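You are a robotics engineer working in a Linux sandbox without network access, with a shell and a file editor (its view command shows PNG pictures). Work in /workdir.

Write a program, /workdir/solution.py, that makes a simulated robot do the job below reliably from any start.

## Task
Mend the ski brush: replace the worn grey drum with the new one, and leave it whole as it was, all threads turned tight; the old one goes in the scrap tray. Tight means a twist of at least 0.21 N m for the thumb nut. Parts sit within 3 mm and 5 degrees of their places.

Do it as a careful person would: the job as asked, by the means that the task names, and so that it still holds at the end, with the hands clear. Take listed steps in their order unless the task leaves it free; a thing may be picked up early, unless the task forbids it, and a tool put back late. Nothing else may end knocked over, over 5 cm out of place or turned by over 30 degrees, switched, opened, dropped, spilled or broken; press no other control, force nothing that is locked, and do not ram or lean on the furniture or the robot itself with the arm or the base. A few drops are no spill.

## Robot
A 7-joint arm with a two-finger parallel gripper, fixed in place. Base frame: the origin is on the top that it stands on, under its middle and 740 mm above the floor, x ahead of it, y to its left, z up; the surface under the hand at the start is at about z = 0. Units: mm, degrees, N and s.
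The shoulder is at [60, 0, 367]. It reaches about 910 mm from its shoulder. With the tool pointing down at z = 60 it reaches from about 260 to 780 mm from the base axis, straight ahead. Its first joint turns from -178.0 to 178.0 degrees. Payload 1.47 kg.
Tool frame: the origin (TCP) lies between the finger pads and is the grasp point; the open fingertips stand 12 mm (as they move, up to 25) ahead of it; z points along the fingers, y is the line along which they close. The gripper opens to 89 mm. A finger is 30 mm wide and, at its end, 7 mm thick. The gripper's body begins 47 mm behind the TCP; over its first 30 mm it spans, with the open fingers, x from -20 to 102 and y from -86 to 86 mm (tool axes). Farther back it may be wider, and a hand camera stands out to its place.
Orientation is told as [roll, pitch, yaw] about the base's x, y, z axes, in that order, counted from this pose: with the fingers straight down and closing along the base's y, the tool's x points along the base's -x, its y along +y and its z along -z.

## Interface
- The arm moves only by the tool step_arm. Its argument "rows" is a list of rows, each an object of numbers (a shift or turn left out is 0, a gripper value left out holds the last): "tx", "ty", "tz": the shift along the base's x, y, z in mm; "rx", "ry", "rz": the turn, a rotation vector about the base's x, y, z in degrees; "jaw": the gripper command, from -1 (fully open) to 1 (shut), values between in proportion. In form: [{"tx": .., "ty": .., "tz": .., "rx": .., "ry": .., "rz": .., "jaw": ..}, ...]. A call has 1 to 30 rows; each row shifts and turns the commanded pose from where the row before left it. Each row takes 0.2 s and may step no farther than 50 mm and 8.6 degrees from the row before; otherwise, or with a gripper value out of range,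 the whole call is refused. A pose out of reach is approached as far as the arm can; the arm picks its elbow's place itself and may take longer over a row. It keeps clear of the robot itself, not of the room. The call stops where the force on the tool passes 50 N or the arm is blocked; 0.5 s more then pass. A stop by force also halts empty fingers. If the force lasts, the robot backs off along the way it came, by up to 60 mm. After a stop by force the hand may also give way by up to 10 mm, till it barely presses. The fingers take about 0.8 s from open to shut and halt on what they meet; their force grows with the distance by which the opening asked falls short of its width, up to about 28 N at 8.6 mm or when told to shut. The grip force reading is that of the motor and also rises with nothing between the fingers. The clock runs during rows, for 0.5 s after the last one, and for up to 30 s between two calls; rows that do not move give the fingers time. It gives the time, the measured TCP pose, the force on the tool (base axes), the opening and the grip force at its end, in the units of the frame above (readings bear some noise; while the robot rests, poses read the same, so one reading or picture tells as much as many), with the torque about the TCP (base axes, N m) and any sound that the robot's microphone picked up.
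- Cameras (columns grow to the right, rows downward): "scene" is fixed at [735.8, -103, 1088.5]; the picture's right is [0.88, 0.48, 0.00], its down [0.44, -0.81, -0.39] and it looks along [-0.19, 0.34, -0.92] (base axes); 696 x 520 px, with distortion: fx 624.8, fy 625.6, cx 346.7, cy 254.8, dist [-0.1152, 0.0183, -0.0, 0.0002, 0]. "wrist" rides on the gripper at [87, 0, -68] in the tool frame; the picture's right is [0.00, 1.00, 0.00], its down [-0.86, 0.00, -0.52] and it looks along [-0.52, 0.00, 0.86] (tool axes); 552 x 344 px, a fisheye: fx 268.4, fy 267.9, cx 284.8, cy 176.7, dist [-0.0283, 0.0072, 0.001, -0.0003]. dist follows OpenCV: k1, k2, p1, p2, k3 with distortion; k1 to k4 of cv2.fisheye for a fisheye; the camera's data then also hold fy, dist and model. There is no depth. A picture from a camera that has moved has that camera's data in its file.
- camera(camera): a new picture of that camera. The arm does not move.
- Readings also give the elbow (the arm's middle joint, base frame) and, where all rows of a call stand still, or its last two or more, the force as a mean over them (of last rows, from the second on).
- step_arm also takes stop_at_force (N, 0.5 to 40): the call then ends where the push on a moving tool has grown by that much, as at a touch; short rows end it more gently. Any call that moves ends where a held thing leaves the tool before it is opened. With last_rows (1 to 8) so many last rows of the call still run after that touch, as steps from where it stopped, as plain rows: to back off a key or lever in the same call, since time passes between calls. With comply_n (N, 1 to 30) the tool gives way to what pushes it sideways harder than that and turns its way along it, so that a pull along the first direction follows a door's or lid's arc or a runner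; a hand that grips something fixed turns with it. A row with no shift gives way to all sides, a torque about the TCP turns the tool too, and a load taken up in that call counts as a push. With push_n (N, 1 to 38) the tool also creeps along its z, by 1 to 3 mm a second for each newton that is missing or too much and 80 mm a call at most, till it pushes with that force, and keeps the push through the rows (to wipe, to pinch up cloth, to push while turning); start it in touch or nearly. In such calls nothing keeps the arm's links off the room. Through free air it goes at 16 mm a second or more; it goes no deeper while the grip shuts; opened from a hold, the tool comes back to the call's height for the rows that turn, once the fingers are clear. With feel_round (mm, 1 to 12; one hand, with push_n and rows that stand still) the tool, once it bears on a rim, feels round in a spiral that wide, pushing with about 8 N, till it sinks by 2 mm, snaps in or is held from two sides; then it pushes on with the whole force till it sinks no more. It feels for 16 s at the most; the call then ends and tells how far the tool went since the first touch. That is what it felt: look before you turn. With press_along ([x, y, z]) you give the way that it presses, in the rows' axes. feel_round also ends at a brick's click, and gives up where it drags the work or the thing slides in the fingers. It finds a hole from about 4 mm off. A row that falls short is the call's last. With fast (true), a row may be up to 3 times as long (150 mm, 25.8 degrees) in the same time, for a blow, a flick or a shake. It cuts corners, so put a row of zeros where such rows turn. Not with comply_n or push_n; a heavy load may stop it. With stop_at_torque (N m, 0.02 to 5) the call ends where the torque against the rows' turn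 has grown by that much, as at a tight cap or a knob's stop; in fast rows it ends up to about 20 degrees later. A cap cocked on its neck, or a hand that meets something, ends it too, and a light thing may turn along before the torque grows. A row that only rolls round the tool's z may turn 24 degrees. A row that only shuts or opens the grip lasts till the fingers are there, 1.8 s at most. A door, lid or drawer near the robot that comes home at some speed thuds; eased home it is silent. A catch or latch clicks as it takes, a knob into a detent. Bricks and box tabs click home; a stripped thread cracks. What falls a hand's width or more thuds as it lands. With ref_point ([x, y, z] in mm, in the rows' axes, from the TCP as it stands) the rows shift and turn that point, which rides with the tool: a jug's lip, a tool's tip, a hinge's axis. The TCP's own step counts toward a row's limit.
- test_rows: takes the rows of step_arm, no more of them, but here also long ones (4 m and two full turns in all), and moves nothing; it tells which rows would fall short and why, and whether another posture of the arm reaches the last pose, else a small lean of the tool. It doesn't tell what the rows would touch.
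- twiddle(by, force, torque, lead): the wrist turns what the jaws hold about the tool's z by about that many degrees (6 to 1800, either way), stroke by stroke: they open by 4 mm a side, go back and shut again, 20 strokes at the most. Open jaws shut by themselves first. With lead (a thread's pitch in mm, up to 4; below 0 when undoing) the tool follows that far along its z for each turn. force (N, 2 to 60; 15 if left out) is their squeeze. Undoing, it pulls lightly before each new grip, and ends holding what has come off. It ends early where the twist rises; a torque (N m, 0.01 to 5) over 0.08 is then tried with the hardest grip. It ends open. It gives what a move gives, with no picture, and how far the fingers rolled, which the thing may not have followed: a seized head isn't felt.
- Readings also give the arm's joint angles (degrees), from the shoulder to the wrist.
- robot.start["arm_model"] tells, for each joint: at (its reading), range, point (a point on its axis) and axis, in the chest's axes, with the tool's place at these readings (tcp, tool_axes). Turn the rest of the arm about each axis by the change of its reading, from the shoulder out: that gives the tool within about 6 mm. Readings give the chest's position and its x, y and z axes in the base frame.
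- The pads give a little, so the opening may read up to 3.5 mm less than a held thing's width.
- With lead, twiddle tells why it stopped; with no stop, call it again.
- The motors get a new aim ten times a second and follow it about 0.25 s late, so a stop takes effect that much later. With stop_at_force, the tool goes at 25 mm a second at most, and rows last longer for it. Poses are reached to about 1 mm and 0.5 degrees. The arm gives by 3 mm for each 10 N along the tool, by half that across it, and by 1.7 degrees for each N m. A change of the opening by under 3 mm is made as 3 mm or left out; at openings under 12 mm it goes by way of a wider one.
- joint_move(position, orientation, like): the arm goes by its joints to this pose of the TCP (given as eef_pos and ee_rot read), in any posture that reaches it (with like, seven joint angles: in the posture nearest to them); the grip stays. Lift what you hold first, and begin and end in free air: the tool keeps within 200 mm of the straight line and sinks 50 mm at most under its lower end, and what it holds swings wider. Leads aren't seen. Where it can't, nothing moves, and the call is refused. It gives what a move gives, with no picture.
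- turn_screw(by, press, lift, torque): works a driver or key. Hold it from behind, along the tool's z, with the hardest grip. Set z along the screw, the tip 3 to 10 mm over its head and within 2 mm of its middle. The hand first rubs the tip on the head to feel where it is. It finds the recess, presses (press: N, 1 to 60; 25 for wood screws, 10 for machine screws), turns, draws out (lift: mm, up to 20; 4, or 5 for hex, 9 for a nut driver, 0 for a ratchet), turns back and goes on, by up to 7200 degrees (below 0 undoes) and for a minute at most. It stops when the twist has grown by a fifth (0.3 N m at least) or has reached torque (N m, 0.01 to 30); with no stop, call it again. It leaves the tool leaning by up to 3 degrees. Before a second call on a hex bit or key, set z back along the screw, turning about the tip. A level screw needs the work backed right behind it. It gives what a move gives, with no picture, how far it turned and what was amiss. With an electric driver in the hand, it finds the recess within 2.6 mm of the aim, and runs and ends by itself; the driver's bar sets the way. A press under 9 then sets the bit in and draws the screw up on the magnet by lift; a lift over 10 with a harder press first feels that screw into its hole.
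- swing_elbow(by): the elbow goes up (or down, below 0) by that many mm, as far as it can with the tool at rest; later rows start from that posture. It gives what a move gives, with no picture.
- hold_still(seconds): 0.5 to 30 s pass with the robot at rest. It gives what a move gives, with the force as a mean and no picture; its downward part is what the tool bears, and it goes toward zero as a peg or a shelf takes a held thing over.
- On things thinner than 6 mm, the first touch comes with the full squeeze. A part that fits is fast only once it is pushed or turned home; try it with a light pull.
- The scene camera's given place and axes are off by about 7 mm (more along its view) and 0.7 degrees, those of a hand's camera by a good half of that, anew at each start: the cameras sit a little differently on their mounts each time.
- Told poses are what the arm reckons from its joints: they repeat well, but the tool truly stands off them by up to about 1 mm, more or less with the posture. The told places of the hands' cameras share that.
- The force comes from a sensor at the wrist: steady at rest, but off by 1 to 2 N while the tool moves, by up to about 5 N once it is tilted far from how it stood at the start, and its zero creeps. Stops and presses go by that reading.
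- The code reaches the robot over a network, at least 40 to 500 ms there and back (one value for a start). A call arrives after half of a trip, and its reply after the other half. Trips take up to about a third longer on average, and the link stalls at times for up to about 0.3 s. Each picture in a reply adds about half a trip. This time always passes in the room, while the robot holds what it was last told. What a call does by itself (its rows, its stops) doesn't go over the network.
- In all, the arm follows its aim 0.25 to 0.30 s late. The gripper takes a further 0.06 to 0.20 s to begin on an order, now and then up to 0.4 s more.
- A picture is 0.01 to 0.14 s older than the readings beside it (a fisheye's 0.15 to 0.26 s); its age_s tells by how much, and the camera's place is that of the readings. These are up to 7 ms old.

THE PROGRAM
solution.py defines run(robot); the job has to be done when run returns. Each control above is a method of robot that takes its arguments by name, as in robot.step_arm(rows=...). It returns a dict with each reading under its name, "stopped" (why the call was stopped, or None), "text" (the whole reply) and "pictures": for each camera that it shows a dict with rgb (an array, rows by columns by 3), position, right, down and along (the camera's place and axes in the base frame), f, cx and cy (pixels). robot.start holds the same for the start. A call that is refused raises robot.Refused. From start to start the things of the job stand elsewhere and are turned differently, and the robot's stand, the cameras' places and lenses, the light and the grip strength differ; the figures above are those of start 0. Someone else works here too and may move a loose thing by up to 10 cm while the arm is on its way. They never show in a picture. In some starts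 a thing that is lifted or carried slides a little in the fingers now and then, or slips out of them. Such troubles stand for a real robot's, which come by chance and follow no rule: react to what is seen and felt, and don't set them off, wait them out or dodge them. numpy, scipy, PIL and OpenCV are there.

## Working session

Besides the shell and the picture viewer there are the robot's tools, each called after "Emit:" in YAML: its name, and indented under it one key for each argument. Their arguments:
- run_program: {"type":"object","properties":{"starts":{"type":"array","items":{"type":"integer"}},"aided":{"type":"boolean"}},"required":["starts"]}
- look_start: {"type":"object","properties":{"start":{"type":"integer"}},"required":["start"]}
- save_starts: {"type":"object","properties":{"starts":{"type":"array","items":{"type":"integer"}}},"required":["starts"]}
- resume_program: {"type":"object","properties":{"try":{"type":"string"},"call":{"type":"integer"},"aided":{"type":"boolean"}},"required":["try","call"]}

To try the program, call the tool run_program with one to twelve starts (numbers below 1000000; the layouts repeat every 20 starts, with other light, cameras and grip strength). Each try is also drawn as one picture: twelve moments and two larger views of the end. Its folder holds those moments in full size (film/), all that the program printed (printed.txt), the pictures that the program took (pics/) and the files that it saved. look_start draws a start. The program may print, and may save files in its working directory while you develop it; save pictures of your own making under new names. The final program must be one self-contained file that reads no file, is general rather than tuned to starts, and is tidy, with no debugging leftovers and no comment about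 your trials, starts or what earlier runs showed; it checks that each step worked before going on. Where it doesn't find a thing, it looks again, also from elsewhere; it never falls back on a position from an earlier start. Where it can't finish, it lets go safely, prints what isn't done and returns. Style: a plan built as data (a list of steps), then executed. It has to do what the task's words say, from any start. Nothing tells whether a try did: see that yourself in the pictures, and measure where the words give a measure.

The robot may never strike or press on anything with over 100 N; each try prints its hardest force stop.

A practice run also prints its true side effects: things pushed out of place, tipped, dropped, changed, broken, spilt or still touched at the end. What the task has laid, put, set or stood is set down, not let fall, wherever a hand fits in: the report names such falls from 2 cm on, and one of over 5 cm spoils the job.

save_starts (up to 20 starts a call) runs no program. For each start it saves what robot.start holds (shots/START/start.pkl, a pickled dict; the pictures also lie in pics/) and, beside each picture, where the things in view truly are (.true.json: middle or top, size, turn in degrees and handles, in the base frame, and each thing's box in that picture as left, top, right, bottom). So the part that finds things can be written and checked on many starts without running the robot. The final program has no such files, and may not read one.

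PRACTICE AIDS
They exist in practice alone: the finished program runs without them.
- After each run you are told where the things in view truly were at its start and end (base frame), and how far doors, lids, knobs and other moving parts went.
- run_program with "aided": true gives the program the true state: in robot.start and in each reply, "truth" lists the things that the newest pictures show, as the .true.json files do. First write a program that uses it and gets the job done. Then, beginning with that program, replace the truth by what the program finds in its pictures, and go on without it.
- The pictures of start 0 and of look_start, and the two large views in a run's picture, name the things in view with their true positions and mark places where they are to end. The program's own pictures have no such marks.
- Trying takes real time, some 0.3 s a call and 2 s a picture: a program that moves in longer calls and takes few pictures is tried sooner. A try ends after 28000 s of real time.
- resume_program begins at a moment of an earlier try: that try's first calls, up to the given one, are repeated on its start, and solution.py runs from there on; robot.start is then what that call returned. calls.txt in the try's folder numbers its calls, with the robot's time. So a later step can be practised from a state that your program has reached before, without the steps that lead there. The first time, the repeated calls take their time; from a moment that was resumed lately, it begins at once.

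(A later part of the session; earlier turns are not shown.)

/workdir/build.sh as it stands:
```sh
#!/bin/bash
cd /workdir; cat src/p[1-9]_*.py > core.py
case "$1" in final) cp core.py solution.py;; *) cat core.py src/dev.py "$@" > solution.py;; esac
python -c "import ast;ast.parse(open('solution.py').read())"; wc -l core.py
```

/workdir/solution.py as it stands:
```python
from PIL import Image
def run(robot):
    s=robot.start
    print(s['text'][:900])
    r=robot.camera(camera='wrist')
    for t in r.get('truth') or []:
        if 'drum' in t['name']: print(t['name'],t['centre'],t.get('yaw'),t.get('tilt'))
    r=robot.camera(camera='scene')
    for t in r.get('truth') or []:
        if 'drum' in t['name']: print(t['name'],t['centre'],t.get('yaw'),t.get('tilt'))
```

Emit:
resume_program:
  try: "026_start107"
  call: 211
  aided: true

```text
start 107: the program ran to its end; ended at 362 s after 2 calls; force stops 0; side effects: roto hair is still touched; picture: runs/028_start107/film.png
truly, at the start (base frame, mm): new drum middle [533.0, 136.0, 21.0], turned -95.0 degrees; white nylon drum middle [430.0, 120.0, 103.0], turned 0.0 degrees; brush grip middle [430.0, 120.0, 150.0], turned 0.0 degrees; thumb nut middle [430.0, 120.0, 185.0], turned 0.0 degrees; worn grey drum middle [430.0, 120.0, 61.0], turned 0.0 degrees; roto scrap top [200.0, 160.0, 4.0], turned 0.0 degrees
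truly, at the end (base frame, mm): new drum middle [434.0, 118.0, 213.0], turned -134.0 degrees; white nylon drum middle [344.0, -26.0, 21.0], turned -173.0 degrees; brush grip middle [378.0, 282.0, 26.0], turned 24.0 degrees; thumb nut middle [544.0, -6.0, 9.0], turned -156.0 degrees; worn grey drum middle [197.0, 161.0, 25.0], turned 174.0 degrees; roto scrap top [200.0, 160.0, 4.0], turned 0.0 degrees; scrap tray middle [200.0, 160.0, 13.0], turned 0.0 degrees; leaflet middle [701.0, 377.0, 133.0], turned 11.0 degrees
time_s: 360.7
eef_pos: [429.3, 120.4, 239.1]
ee_rot: [0.0, -42.1, 146.3]
wrist_force: [-0.3, 0.3, -0.7]
moment: [-0.03, -0.01, 0.03]
opening: 53.6
finger_force: 24.7
joint angles: [38.8, 21.6, -39.2, 112.5, 33.3, 91.1, 19.0]
elbow: [193.9, 65.0, 624.2]
joints allow a turn about the tool's z of: [180.0, -200.0]
chest position: [-0.1, -0.1, 367.0]
chest axes: [[1.0, 0.0, 0.0], [0.0, 1.0, 0.0], [0.0, 0.0, 1.0]]
stopped in row 5: the force on the tool changed by as much as was asked; the commanded pose now lies on the row's line, as far along as the tool got
new drum [434.0, 118.0, 212.0] -134.0 4
white nylon drum [344.0, -26.0, 21.0] -173.0 0
worn grey drum [197.0, 161.0, 25.0] 174.0 0
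new drum [434.0, 118.0, 212.0] -134.0 4
white nylon drum [344.0, -26.0, 21.0] -173.0 0
worn grey drum [197.0, 161.0, 25.0] 174.0 0
```

Emit:
resume_program:
  try: "026_start107"
  call: 212
  aided: true

```text
start 107: the program ran to its end; ended at 374 s after 2 calls; force stops 0; side effects: roto hair is still touched; picture: runs/029_start107/film.png
truly, at the start (base frame, mm): new drum middle [533.0, 136.0, 21.0], turned -95.0 degrees; white nylon drum middle [430.0, 120.0, 103.0], turned 0.0 degrees; brush grip middle [430.0, 120.0, 150.0], turned 0.0 degrees; thumb nut middle [430.0, 120.0, 185.0], turned 0.0 degrees; worn grey drum middle [430.0, 120.0, 61.0], turned 0.0 degrees; roto scrap top [200.0, 160.0, 4.0], turned 0.0 degrees
truly, at the end (base frame, mm): new drum middle [431.0, 119.0, 137.0], turned -135.0 degrees; white nylon drum middle [344.0, -26.0, 21.0], turned -173.0 degrees; brush grip middle [378.0, 282.0, 26.0], turned 24.0 degrees; thumb nut middle [544.0, -6.0, 9.0], turned -156.0 degrees; worn grey drum middle [197.0, 161.0, 25.0], turned 174.0 degrees; roto scrap top [200.0, 160.0, 4.0], turned 0.0 degrees; scrap tray middle [200.0, 160.0, 13.0], turned 0.0 degrees; leaflet middle [701.0, 377.0, 133.0], turned 11.0 degrees
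time_s: 372.9
eef_pos: [426.3, 122.3, 164.2]
ee_rot: [0.3, -41.5, 145.9]
wrist_force: [-1.1, 0.5, 0.6]
mean force: [-5.23, 1.74, 1.97]
moment: [0.0, -0.01, 0.02]
opening: 53.6
finger_force: 25.2
joint angles: [36.8, 29.3, -35.5, 115.5, 37.9, 82.7, 13.8]
elbow: [223.1, 84.1, 601.9]
joints allow a turn about the tool's z of: [180.0, -200.0]
the tool went since the first touch: [0.1, 0.1, -5.3]
chest position: [-0.1, -0.1, 367.0]
chest axes: [[1.0, 0.0, 0.0], [0.0, 1.0, 0.0], [0.0, 0.0, 1.0]]
stopped in row 2: it sank and bears again, or is held from two sides; the commanded pose is now the measured one
new drum [431.0, 119.0, 137.0] -135.0 2
white nylon drum [344.0, -26.0, 21.0] -173.0 0
worn grey drum [197.0, 161.0, 25.0] 174.0 0
new drum [431.0, 119.0, 137.0] -135.0 2
white nylon drum [344.0, -26.0, 21.0] -173.0 0
worn grey drum [197.0, 161.0, 25.0] 174.0 0
```

Emit:
resume_program:
  try: "026_start107"
  call: 214
  aided: true

```text
start 107: the program ran to its end; ended at 376 s after 2 calls; force stops 0; side effects: roto hair is still touched; picture: runs/030_start107/film.png
truly, at the start (base frame, mm): new drum middle [533.0, 136.0, 21.0], turned -95.0 degrees; white nylon drum middle [430.0, 120.0, 103.0], turned 0.0 degrees; brush grip middle [430.0, 120.0, 150.0], turned 0.0 degrees; thumb nut middle [430.0, 120.0, 185.0], turned 0.0 degrees; worn grey drum middle [430.0, 120.0, 61.0], turned 0.0 degrees; roto scrap top [200.0, 160.0, 4.0], turned 0.0 degrees
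truly, at the end (base frame, mm): new drum middle [431.0, 119.0, 137.0], turned -135.0 degrees; white nylon drum middle [344.0, -26.0, 21.0], turned -173.0 degrees; brush grip middle [378.0, 282.0, 26.0], turned 24.0 degrees; thumb nut middle [544.0, -6.0, 9.0], turned -156.0 degrees; worn grey drum middle [197.0, 161.0, 25.0], turned 174.0 degrees; roto scrap top [200.0, 160.0, 4.0], turned 0.0 degrees; scrap tray middle [200.0, 160.0, 13.0], turned 0.0 degrees; leaflet middle [701.0, 377.0, 133.0], turned 11.0 degrees
time_s: 375.6
eef_pos: [426.3, 122.2, 164.1]
ee_rot: [0.3, -41.5, 145.9]
wrist_force: [-0.9, 0.1, 0.2]
moment: [-0.02, 0.02, 0.05]
opening: 53.6
finger_force: 24.5
joint angles: [36.5, 29.1, -35.1, 115.5, 37.7, 82.6, 13.9]
elbow: [222.9, 83.0, 602.2]
joints allow a turn about the tool's z of: [180.0, -200.0]
chest position: [-0.1, -0.1, 367.0]
chest axes: [[1.0, 0.0, 0.0], [0.0, 1.0, 0.0], [0.0, 0.0, 1.0]]
stopped in row 4: the force on the tool changed by as much as was asked; the commanded pose now lies on the row's line, as far along as the tool got
new drum [431.0, 119.0, 137.0] -135.0 2
white nylon drum [344.0, -26.0, 21.0] -173.0 0
worn grey drum [197.0, 161.0, 25.0] 174.0 0
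new drum [431.0, 119.0, 137.0] -135.0 2
white nylon drum [344.0, -26.0, 21.0] -173.0 0
worn grey drum [197.0, 161.0, 25.0] 174.0 0
```

```bash
cd /workdir && ./build.sh final && cmp solution.py final_v026.py && cmp solution.py runs/026_start100/solution.py && echo same
```

```text
1262 core.py
same
```

Emit:
run_program:
  starts: [112,113,114,115,116,117,118,119,120,121,122,123]
  aided: false

```text
start 112: the program ran to its end; ended at 717 s after 369 calls; force stops 0; side effects: none; picture: runs/031_start112/film.png
truly, at the start (base frame, mm): new drum middle [395.0, -11.0, 21.0], turned 168.0 degrees; white nylon drum middle [480.0, 170.0, 103.0], turned 0.0 degrees; brush grip middle [480.0, 170.0, 150.0], turned 0.0 degrees; thumb nut middle [480.0, 170.0, 185.0], turned 0.0 degrees; worn grey drum middle [480.0, 170.0, 61.0], turned 0.0 degrees; roto scrap top [250.0, 210.0, 4.0], turned 0.0 degrees; scrap tray middle [250.0, 210.0, 13.0], turned 0.0 degrees; leaflet middle [641.0, 430.0, 133.0], turned 0.0 degrees
truly, at the end (base frame, mm): new drum middle [480.0, 170.0, 61.0], turned -180.0 degrees; white nylon drum middle [480.0, 170.0, 103.0], turned 0.0 degrees; brush grip middle [480.0, 170.0, 150.0], turned -31.0 degrees; thumb nut middle [480.0, 170.0, 185.0], turned -91.0 degrees; worn grey drum middle [249.0, 211.0, 25.0], turned 16.0 degrees; roto scrap top [250.0, 210.0, 4.0], turned 0.0 degrees; scrap tray middle [250.0, 210.0, 13.0], turned 0.0 degrees
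The brush is mended and the worn drum is in the scrap tray.

start 113: the program ran to its end; ended at 589 s after 369 calls; force stops 0; side effects: none; picture: runs/031_start113/film.png
truly, at the start (base frame, mm): new drum middle [576.0, 220.0, 21.0], turned -98.0 degrees; white nylon drum middle [430.0, 270.0, 103.0], turned 0.0 degrees; brush grip middle [430.0, 270.0, 150.0], turned 0.0 degrees; thumb nut middle [430.0, 270.0, 185.0], turned 0.0 degrees; worn grey drum middle [430.0, 270.0, 61.0], turned 0.0 degrees; roto scrap top [200.0, 310.0, 4.0], turned 0.0 degrees
truly, at the end (base frame, mm): new drum middle [430.0, 270.0, 61.0], turned -120.0 degrees; white nylon drum middle [430.0, 270.0, 103.0], turned 120.0 degrees; brush grip middle [430.0, 270.0, 150.0], turned -1.0 degrees; thumb nut middle [430.0, 270.0, 185.0], turned 107.0 degrees; worn grey drum middle [198.0, 311.0, 25.0], turned 10.0 degrees; roto scrap top [200.0, 310.0, 4.0], turned 0.0 degrees; scrap tray middle [200.0, 310.0, 13.0], turned 0.0 degrees
The brush is mended and the worn drum is in the scrap tray.

start 114: the program ran to its end; ended at 697 s after 400 calls; force stops 0; side effects: none; picture: runs/031_start114/film.png
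truly, at the start (base frame, mm): new drum middle [586.0, 73.0, 21.0], turned 89.0 degrees; white nylon drum middle [480.0, 220.0, 103.0], turned 0.0 degrees; brush grip middle [480.0, 220.0, 150.0], turned 0.0 degrees; thumb nut middle [480.0, 220.0, 185.0], turned 0.0 degrees; worn grey drum middle [480.0, 220.0, 61.0], turned 0.0 degrees; roto scrap top [250.0, 260.0, 4.0], turned 0.0 degrees
truly, at the end (base frame, mm): new drum middle [480.0, 220.0, 61.0], turned 120.0 degrees; white nylon drum middle [480.0, 220.0, 103.0], turned 60.0 degrees; brush grip middle [480.0, 220.0, 150.0], turned -48.0 degrees; thumb nut middle [480.0, 220.0, 185.0], turned 1.0 degrees; worn grey drum middle [248.0, 262.0, 25.0], turned 26.0 degrees; roto scrap top [250.0, 260.0, 4.0], turned 0.0 degrees; scrap tray middle [250.0, 260.0, 13.0], turned 0.0 degrees
put on the grip: the grip slipped out of the fingers
The brush is mended and the worn drum is in the scrap tray.

start 115: the program ran to its end; ended at 645 s after 363 calls; force stops 0; side effects: none; picture: runs/031_start115/film.png
truly, at the start (base frame, mm): new drum middle [528.0, 122.0, 21.0], turned -54.0 degrees; white nylon drum middle [430.0, 220.0, 103.0], turned 0.0 degrees; brush grip middle [430.0, 220.0, 150.0], turned 0.0 degrees; thumb nut middle [430.0, 220.0, 185.0], turned 0.0 degrees; worn grey drum middle [430.0, 220.0, 61.0], turned 0.0 degrees; roto scrap top [200.0, 260.0, 4.0], turned 0.0 degrees
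truly, at the end (base frame, mm): new drum middle [430.0, 220.0, 61.0], turned -60.0 degrees; white nylon drum middle [430.0, 220.0, 103.0], turned 0.0 degrees; brush grip middle [430.0, 220.0, 150.0], turned 170.0 degrees; thumb nut middle [430.0, 220.0, 185.0], turned -174.0 degrees; worn grey drum middle [198.0, 264.0, 25.0], turned 62.0 degrees; roto scrap top [200.0, 260.0, 4.0], turned 0.0 degrees; scrap tray middle [200.0, 260.0, 13.0], turned 0.0 degrees
The brush is mended and the worn drum is in the scrap tray.

start 116: the program ran to its end; ended at 852 s after 499 calls; force stops 0; side effects: none; picture: runs/031_start116/film.png
truly, at the start (base frame, mm): new drum middle [579.0, -205.0, 21.0], turned 40.0 degrees; white nylon drum middle [460.0, -148.0, 103.0], turned -45.0 degrees; brush grip middle [460.0, -148.0, 150.0], turned -45.0 degrees; thumb nut middle [460.0, -148.0, 185.0], turned -45.0 degrees; worn grey drum middle [460.0, -148.0, 61.0], turned -45.0 degrees; roto scrap top [325.0, 43.0, 4.0], turned -45.0 degrees; scrap tray middle [325.0, 43.0, 13.0], turned -45.0 degrees
truly, at the end (base frame, mm): new drum middle [460.0, -148.0, 61.0], turned 15.0 degrees; white nylon drum middle [460.0, -149.0, 103.0], turned 135.0 degrees; brush grip middle [459.0, -148.0, 150.0], turned -55.0 degrees; thumb nut middle [460.0, -148.0, 185.0], turned 59.0 degrees; worn grey drum middle [319.0, 43.0, 32.0], turned 99.0 degrees; roto scrap top [325.0, 43.0, 4.0], turned -45.0 degrees; scrap tray middle [325.0, 43.0, 13.0], turned -45.0 degrees
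put the worn drum in the scrap tray: the worn drum slipped out of the fingers
screw the thumb nut on tight: the fingers missed the thumb nut
The brush is mended and the worn drum is in the scrap tray.

start 117: the program ran to its end; ended at 674 s after 381 calls; force stops 0; side effects: none; picture: runs/031_start117/film.png
truly, at the start (base frame, mm): new drum middle [129.0, -271.0, 21.0], turned 0.0 degrees; white nylon drum middle [170.0, -380.0, 103.0], turned -90.0 degrees; brush grip middle [170.0, -380.0, 150.0], turned -90.0 degrees; thumb nut middle [170.0, -380.0, 185.0], turned -90.0 degrees; worn grey drum middle [170.0, -380.0, 61.0], turned -90.0 degrees; roto scrap top [210.0, -150.0, 4.0], turned -90.0 degrees
truly, at the end (base frame, mm): new drum middle [170.0, -380.0, 61.0], turned -30.0 degrees; white nylon drum middle [170.0, -380.0, 103.0], turned 90.0 degrees; brush grip middle [170.0, -380.0, 150.0], turned -120.0 degrees; thumb nut middle [170.0, -380.0, 185.0], turned -130.0 degrees; worn grey drum middle [210.0, -147.0, 25.0], turned -91.0 degrees; roto scrap top [210.0, -150.0, 4.0], turned -90.0 degrees; scrap tray middle [210.0, -150.0, 13.0], turned -90.0 degrees
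The brush is mended and the worn drum is in the scrap tray.

start 118: the program ran to its end; ended at 1097 s after 565 calls; force stops 0; side effects: none; picture: runs/031_start118/film.png
truly, at the start (base frame, mm): new drum middle [462.0, 22.0, 21.0], turned 158.0 degrees; white nylon drum middle [480.0, 170.0, 103.0], turned 0.0 degrees; brush grip middle [480.0, 170.0, 150.0], turned 0.0 degrees; thumb nut middle [480.0, 170.0, 185.0], turned 0.0 degrees; worn grey drum middle [480.0, 170.0, 61.0], turned 0.0 degrees; roto scrap top [250.0, 210.0, 4.0], turned 0.0 degrees; scrap tray middle [250.0, 210.0, 13.0], turned 0.0 degrees
truly, at the end (base frame, mm): new drum middle [480.0, 170.0, 61.0], turned 180.0 degrees; white nylon drum middle [480.0, 170.0, 103.0], turned 60.0 degrees; brush grip middle [480.0, 170.0, 150.0], turned 1.0 degrees; thumb nut middle [480.0, 170.0, 185.0], turned 77.0 degrees; worn grey drum middle [247.0, 211.0, 25.0], turned 7.0 degrees; roto scrap top [250.0, 210.0, 4.0], turned 0.0 degrees; scrap tray middle [250.0, 210.0, 13.0], turned 0.0 degrees
put on the white drum: the white drum slipped out of the fingers
screw the thumb nut on tight: the thumb nut slipped out of the fingers
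screw the thumb nut on tight: the thumb nut slipped out of the fingers
The brush is mended and the worn drum is in the scrap tray.

start 119: the program ran to its end; ended at 681 s after 409 calls; force stops 0; side effects: none; picture: runs/031_start119/film.png
truly, at the start (base frame, mm): new drum middle [88.0, 408.0, 21.0], turned -37.0 degrees; white nylon drum middle [184.0, 424.0, 103.0], turned 45.0 degrees; brush grip middle [184.0, 424.0, 150.0], turned 45.0 degrees; thumb nut middle [184.0, 424.0, 185.0], turned 45.0 degrees; worn grey drum middle [184.0, 424.0, 61.0], turned 45.0 degrees; roto scrap top [-7.0, 290.0, 4.0], turned 45.0 degrees; leaflet middle [94.0, 717.0, 133.0], turned 42.0 degrees; scrap tray middle [-7.0, 290.0, 13.0], turned 45.0 degrees
truly, at the end (base frame, mm): new drum middle [184.0, 424.0, 61.0], turned 166.0 degrees; white nylon drum middle [184.0, 425.0, 103.0], turned 45.0 degrees; brush grip middle [184.0, 425.0, 150.0], turned 41.0 degrees; thumb nut middle [184.0, 424.0, 185.0], turned 32.0 degrees; worn grey drum middle [-9.0, 290.0, 25.0], turned -156.0 degrees; roto scrap top [-7.0, 290.0, 4.0], turned 45.0 degrees; scrap tray middle [-7.0, 290.0, 13.0], turned 45.0 degrees
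put on the grip: the grip does not go down the shaft
The brush is mended and the worn drum is in the scrap tray.

start 120: the program ran to its end; ended at 625 s after 376 calls; force stops 0; side effects: none; picture: runs/031_start120/film.png
truly, at the start (base frame, mm): new drum middle [637.0, 231.0, 21.0], turned 143.0 degrees; white nylon drum middle [430.0, 270.0, 103.0], turned 0.0 degrees; brush grip middle [430.0, 270.0, 150.0], turned 0.0 degrees; thumb nut middle [430.0, 270.0, 185.0], turned 0.0 degrees; worn grey drum middle [430.0, 270.0, 61.0], turned 0.0 degrees; roto scrap top [200.0, 310.0, 4.0], turned 0.0 degrees; scrap tray middle [200.0, 310.0, 13.0], turned 0.0 degrees
truly, at the end (base frame, mm): new drum middle [430.0, 270.0, 61.0], turned 180.0 degrees; white nylon drum middle [430.0, 270.0, 103.0], turned 0.0 degrees; brush grip middle [430.0, 270.0, 150.0], turned -40.0 degrees; thumb nut middle [430.0, 270.0, 185.0], turned -90.0 degrees; worn grey drum middle [197.0, 310.0, 25.0], turned -31.0 degrees; roto scrap top [200.0, 310.0, 4.0], turned 0.0 degrees; scrap tray middle [200.0, 310.0, 13.0], turned 0.0 degrees
The brush is mended and the worn drum is in the scrap tray.

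start 121: the program ran to its end; ended at 599 s after 367 calls; force stops 0; side effects: none; picture: runs/031_start121/film.png
truly, at the start (base frame, mm): new drum middle [649.0, 279.0, 21.0], turned -140.0 degrees; white nylon drum middle [480.0, 270.0, 103.0], turned 0.0 degrees; brush grip middle [480.0, 270.0, 150.0], turned 0.0 degrees; thumb nut middle [480.0, 270.0, 185.0], turned 0.0 degrees; worn grey drum middle [480.0, 270.0, 61.0], turned 0.0 degrees; roto scrap top [250.0, 310.0, 4.0], turned 0.0 degrees
truly, at the end (base frame, mm): new drum middle [480.0, 270.0, 61.0], turned -180.0 degrees; white nylon drum middle [480.0, 270.0, 103.0], turned -180.0 degrees; brush grip middle [480.0, 270.0, 150.0], turned -23.0 degrees; thumb nut middle [480.0, 270.0, 185.0], turned 117.0 degrees; worn grey drum middle [250.0, 315.0, 25.0], turned -13.0 degrees; roto scrap top [250.0, 310.0, 4.0], turned 0.0 degrees; scrap tray middle [250.0, 310.0, 13.0], turned 0.0 degrees
The brush is mended and the worn drum is in the scrap tray.

start 122: the program ran to its end; ended at 809 s after 417 calls; force stops 0; side effects: none; picture: runs/031_start122/film.png
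truly, at the start (base frame, mm): new drum middle [606.0, 101.0, 21.0], turned -95.0 degrees; white nylon drum middle [480.0, 270.0, 103.0], turned 0.0 degrees; brush grip middle [480.0, 270.0, 150.0], turned 0.0 degrees; thumb nut middle [480.0, 270.0, 185.0], turned 0.0 degrees; worn grey drum middle [480.0, 270.0, 61.0], turned 0.0 degrees; roto scrap top [250.0, 310.0, 4.0], turned 0.0 degrees; scrap tray middle [250.0, 310.0, 13.0], turned 0.0 degrees
truly, at the end (base frame, mm): new drum middle [480.0, 270.0, 61.0], turned 118.0 degrees; white nylon drum middle [480.0, 270.0, 103.0], turned 0.0 degrees; brush grip middle [481.0, 270.0, 150.0], turned -29.0 degrees; thumb nut middle [480.0, 270.0, 185.0], turned -45.0 degrees; worn grey drum middle [248.0, 311.0, 25.0], turned 17.0 degrees; roto scrap top [250.0, 310.0, 4.0], turned 0.0 degrees; scrap tray middle [250.0, 310.0, 13.0], turned 0.0 degrees
screw the thumb nut on tight: the thumb nut slipped out of the fingers
screw the thumb nut on tight: the thumb nut is no longer where it was seen
The brush is mended and the worn drum is in the scrap tray.

start 123: the program ran to its end; ended at 632 s after 373 calls; force stops 0; side effects: none; picture: runs/031_start123/film.png
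truly, at the start (base frame, mm): new drum middle [611.0, 233.0, 21.0], turned 139.0 degrees; white nylon drum middle [480.0, 120.0, 103.0], turned 0.0 degrees; brush grip middle [480.0, 120.0, 150.0], turned 0.0 degrees; thumb nut middle [480.0, 120.0, 185.0], turned 0.0 degrees; worn grey drum middle [480.0, 120.0, 61.0], turned 0.0 degrees; roto scrap top [250.0, 160.0, 4.0], turned 0.0 degrees; scrap tray middle [250.0, 160.0, 13.0], turned 0.0 degrees; purple grip wax tin middle [60.0, 490.0, 28.0], turned 54.0 degrees
truly, at the end (base frame, mm): new drum middle [480.0, 120.0, 61.0], turned 180.0 degrees; white nylon drum middle [480.0, 120.0, 103.0], turned -60.0 degrees; brush grip middle [480.0, 120.0, 150.0], turned -2.0 degrees; thumb nut middle [480.0, 120.0, 185.0], turned 86.0 degrees; worn grey drum middle [248.0, 163.0, 25.0], turned 15.0 degrees; roto scrap top [250.0, 160.0, 4.0], turned 0.0 degrees; scrap tray middle [250.0, 160.0, 13.0], turned 0.0 degrees
The brush is mended and the worn drum is in the scrap tray.
```

View /workdir/runs/031_start116/film.png

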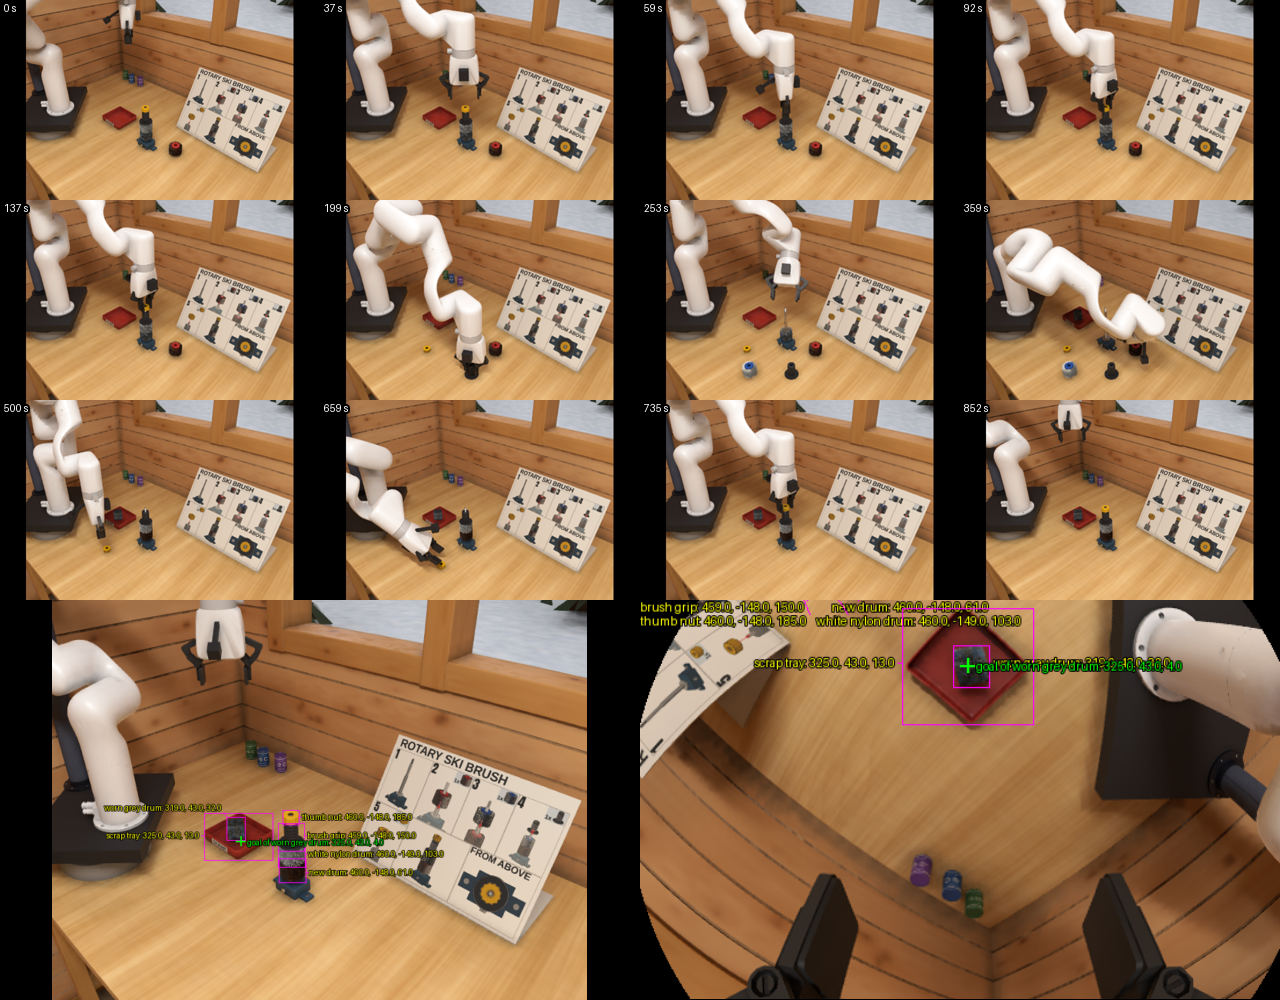

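View /workdir/runs/031_start118/film.png

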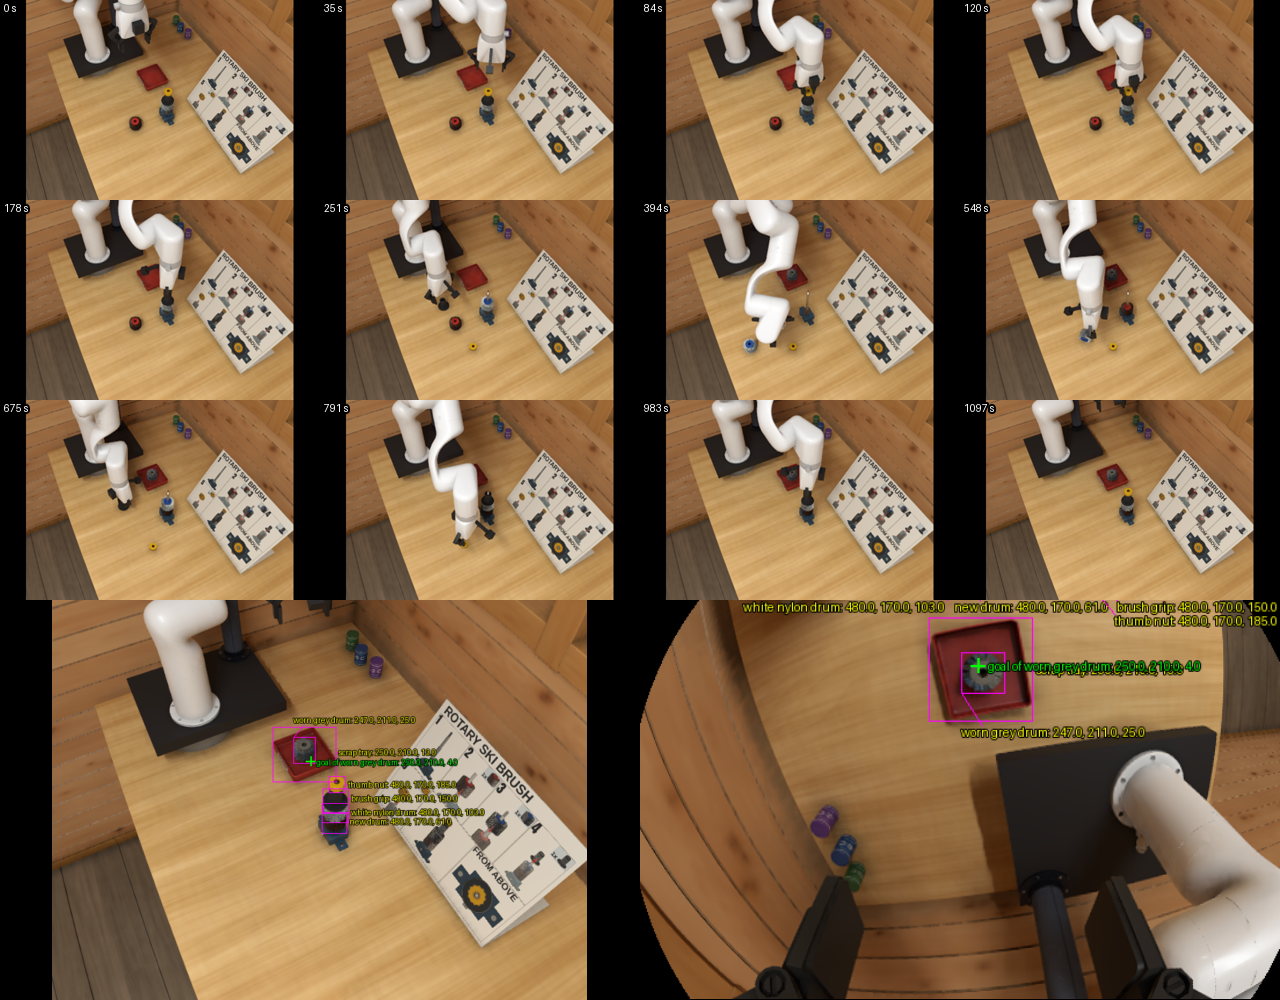

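```bash
cd /workdir; cmp solution.py final_v026.py && echo final; grep -n "open(\|pickle\|truth\|start [0-9]\|print(" solution.py; grep -H . runs/026_start*/printed.txt runs/031_start*/printed.txt | grep -v "is mended"; ls runs/031_start116/pics | tail -12
```

```text
final
609:    def open(self, width):
821:        self.hand.open(WIDEST)
883:        self.hand.open(20.0)
968:        self.hand.open(2 * part.radius + 30)
991:        self.hand.open(self.hand.gripped + 24)
1110:        self.hand.open(NUT.width + 13)
1134:        hand.open(WIDEST)
1224:        self.hand.open(WIDEST)
1254:                print(f"{words}: {trouble}")
1260:            print("Not done:", "; ".join(words for words, _, _ in PLAN[index:]))
1262:    print("The brush is mended and the worn drum is in the scrap tray.")
runs/026_start100/printed.txt:screw the thumb nut on tight: the thumb nut is no longer where it was seen
runs/026_start107/printed.txt:put on the new drum: the new drum does not go down the shaft
runs/026_start108/printed.txt:unscrew the thumb nut: the thumb nut slipped out of the fingers
runs/026_start111/printed.txt:put on the white drum: the white drum is no longer where it was seen
runs/031_start114/printed.txt:put on the grip: the grip slipped out of the fingers
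runs/031_start116/printed.txt:put the worn drum in the scrap tray: the worn drum slipped out of the fingers
runs/031_start116/printed.txt:screw the thumb nut on tight: the fingers missed the thumb nut
runs/031_start118/printed.txt:put on the white drum: the white drum slipped out of the fingers
runs/031_start118/printed.txt:screw the thumb nut on tight: the thumb nut slipped out of the fingers
runs/031_start118/printed.txt:screw the thumb nut on tight: the thumb nut slipped out of the fingers
runs/031_start119/printed.txt:put on the grip: the grip does not go down the shaft
runs/031_start122/printed.txt:screw the thumb nut on tight: the thumb nut slipped out of the fingers
runs/031_start122/printed.txt:screw the thumb nut on tight: the thumb nut is no longer where it was seen
454_wrist.json
454_wrist.png
459_wrist.json
459_wrist.png
466_wrist.json
466_wrist.png
543_wrist.json
543_wrist.png
548_wrist.json
548_wrist.png
550_wrist.json
550_wrist.png
```

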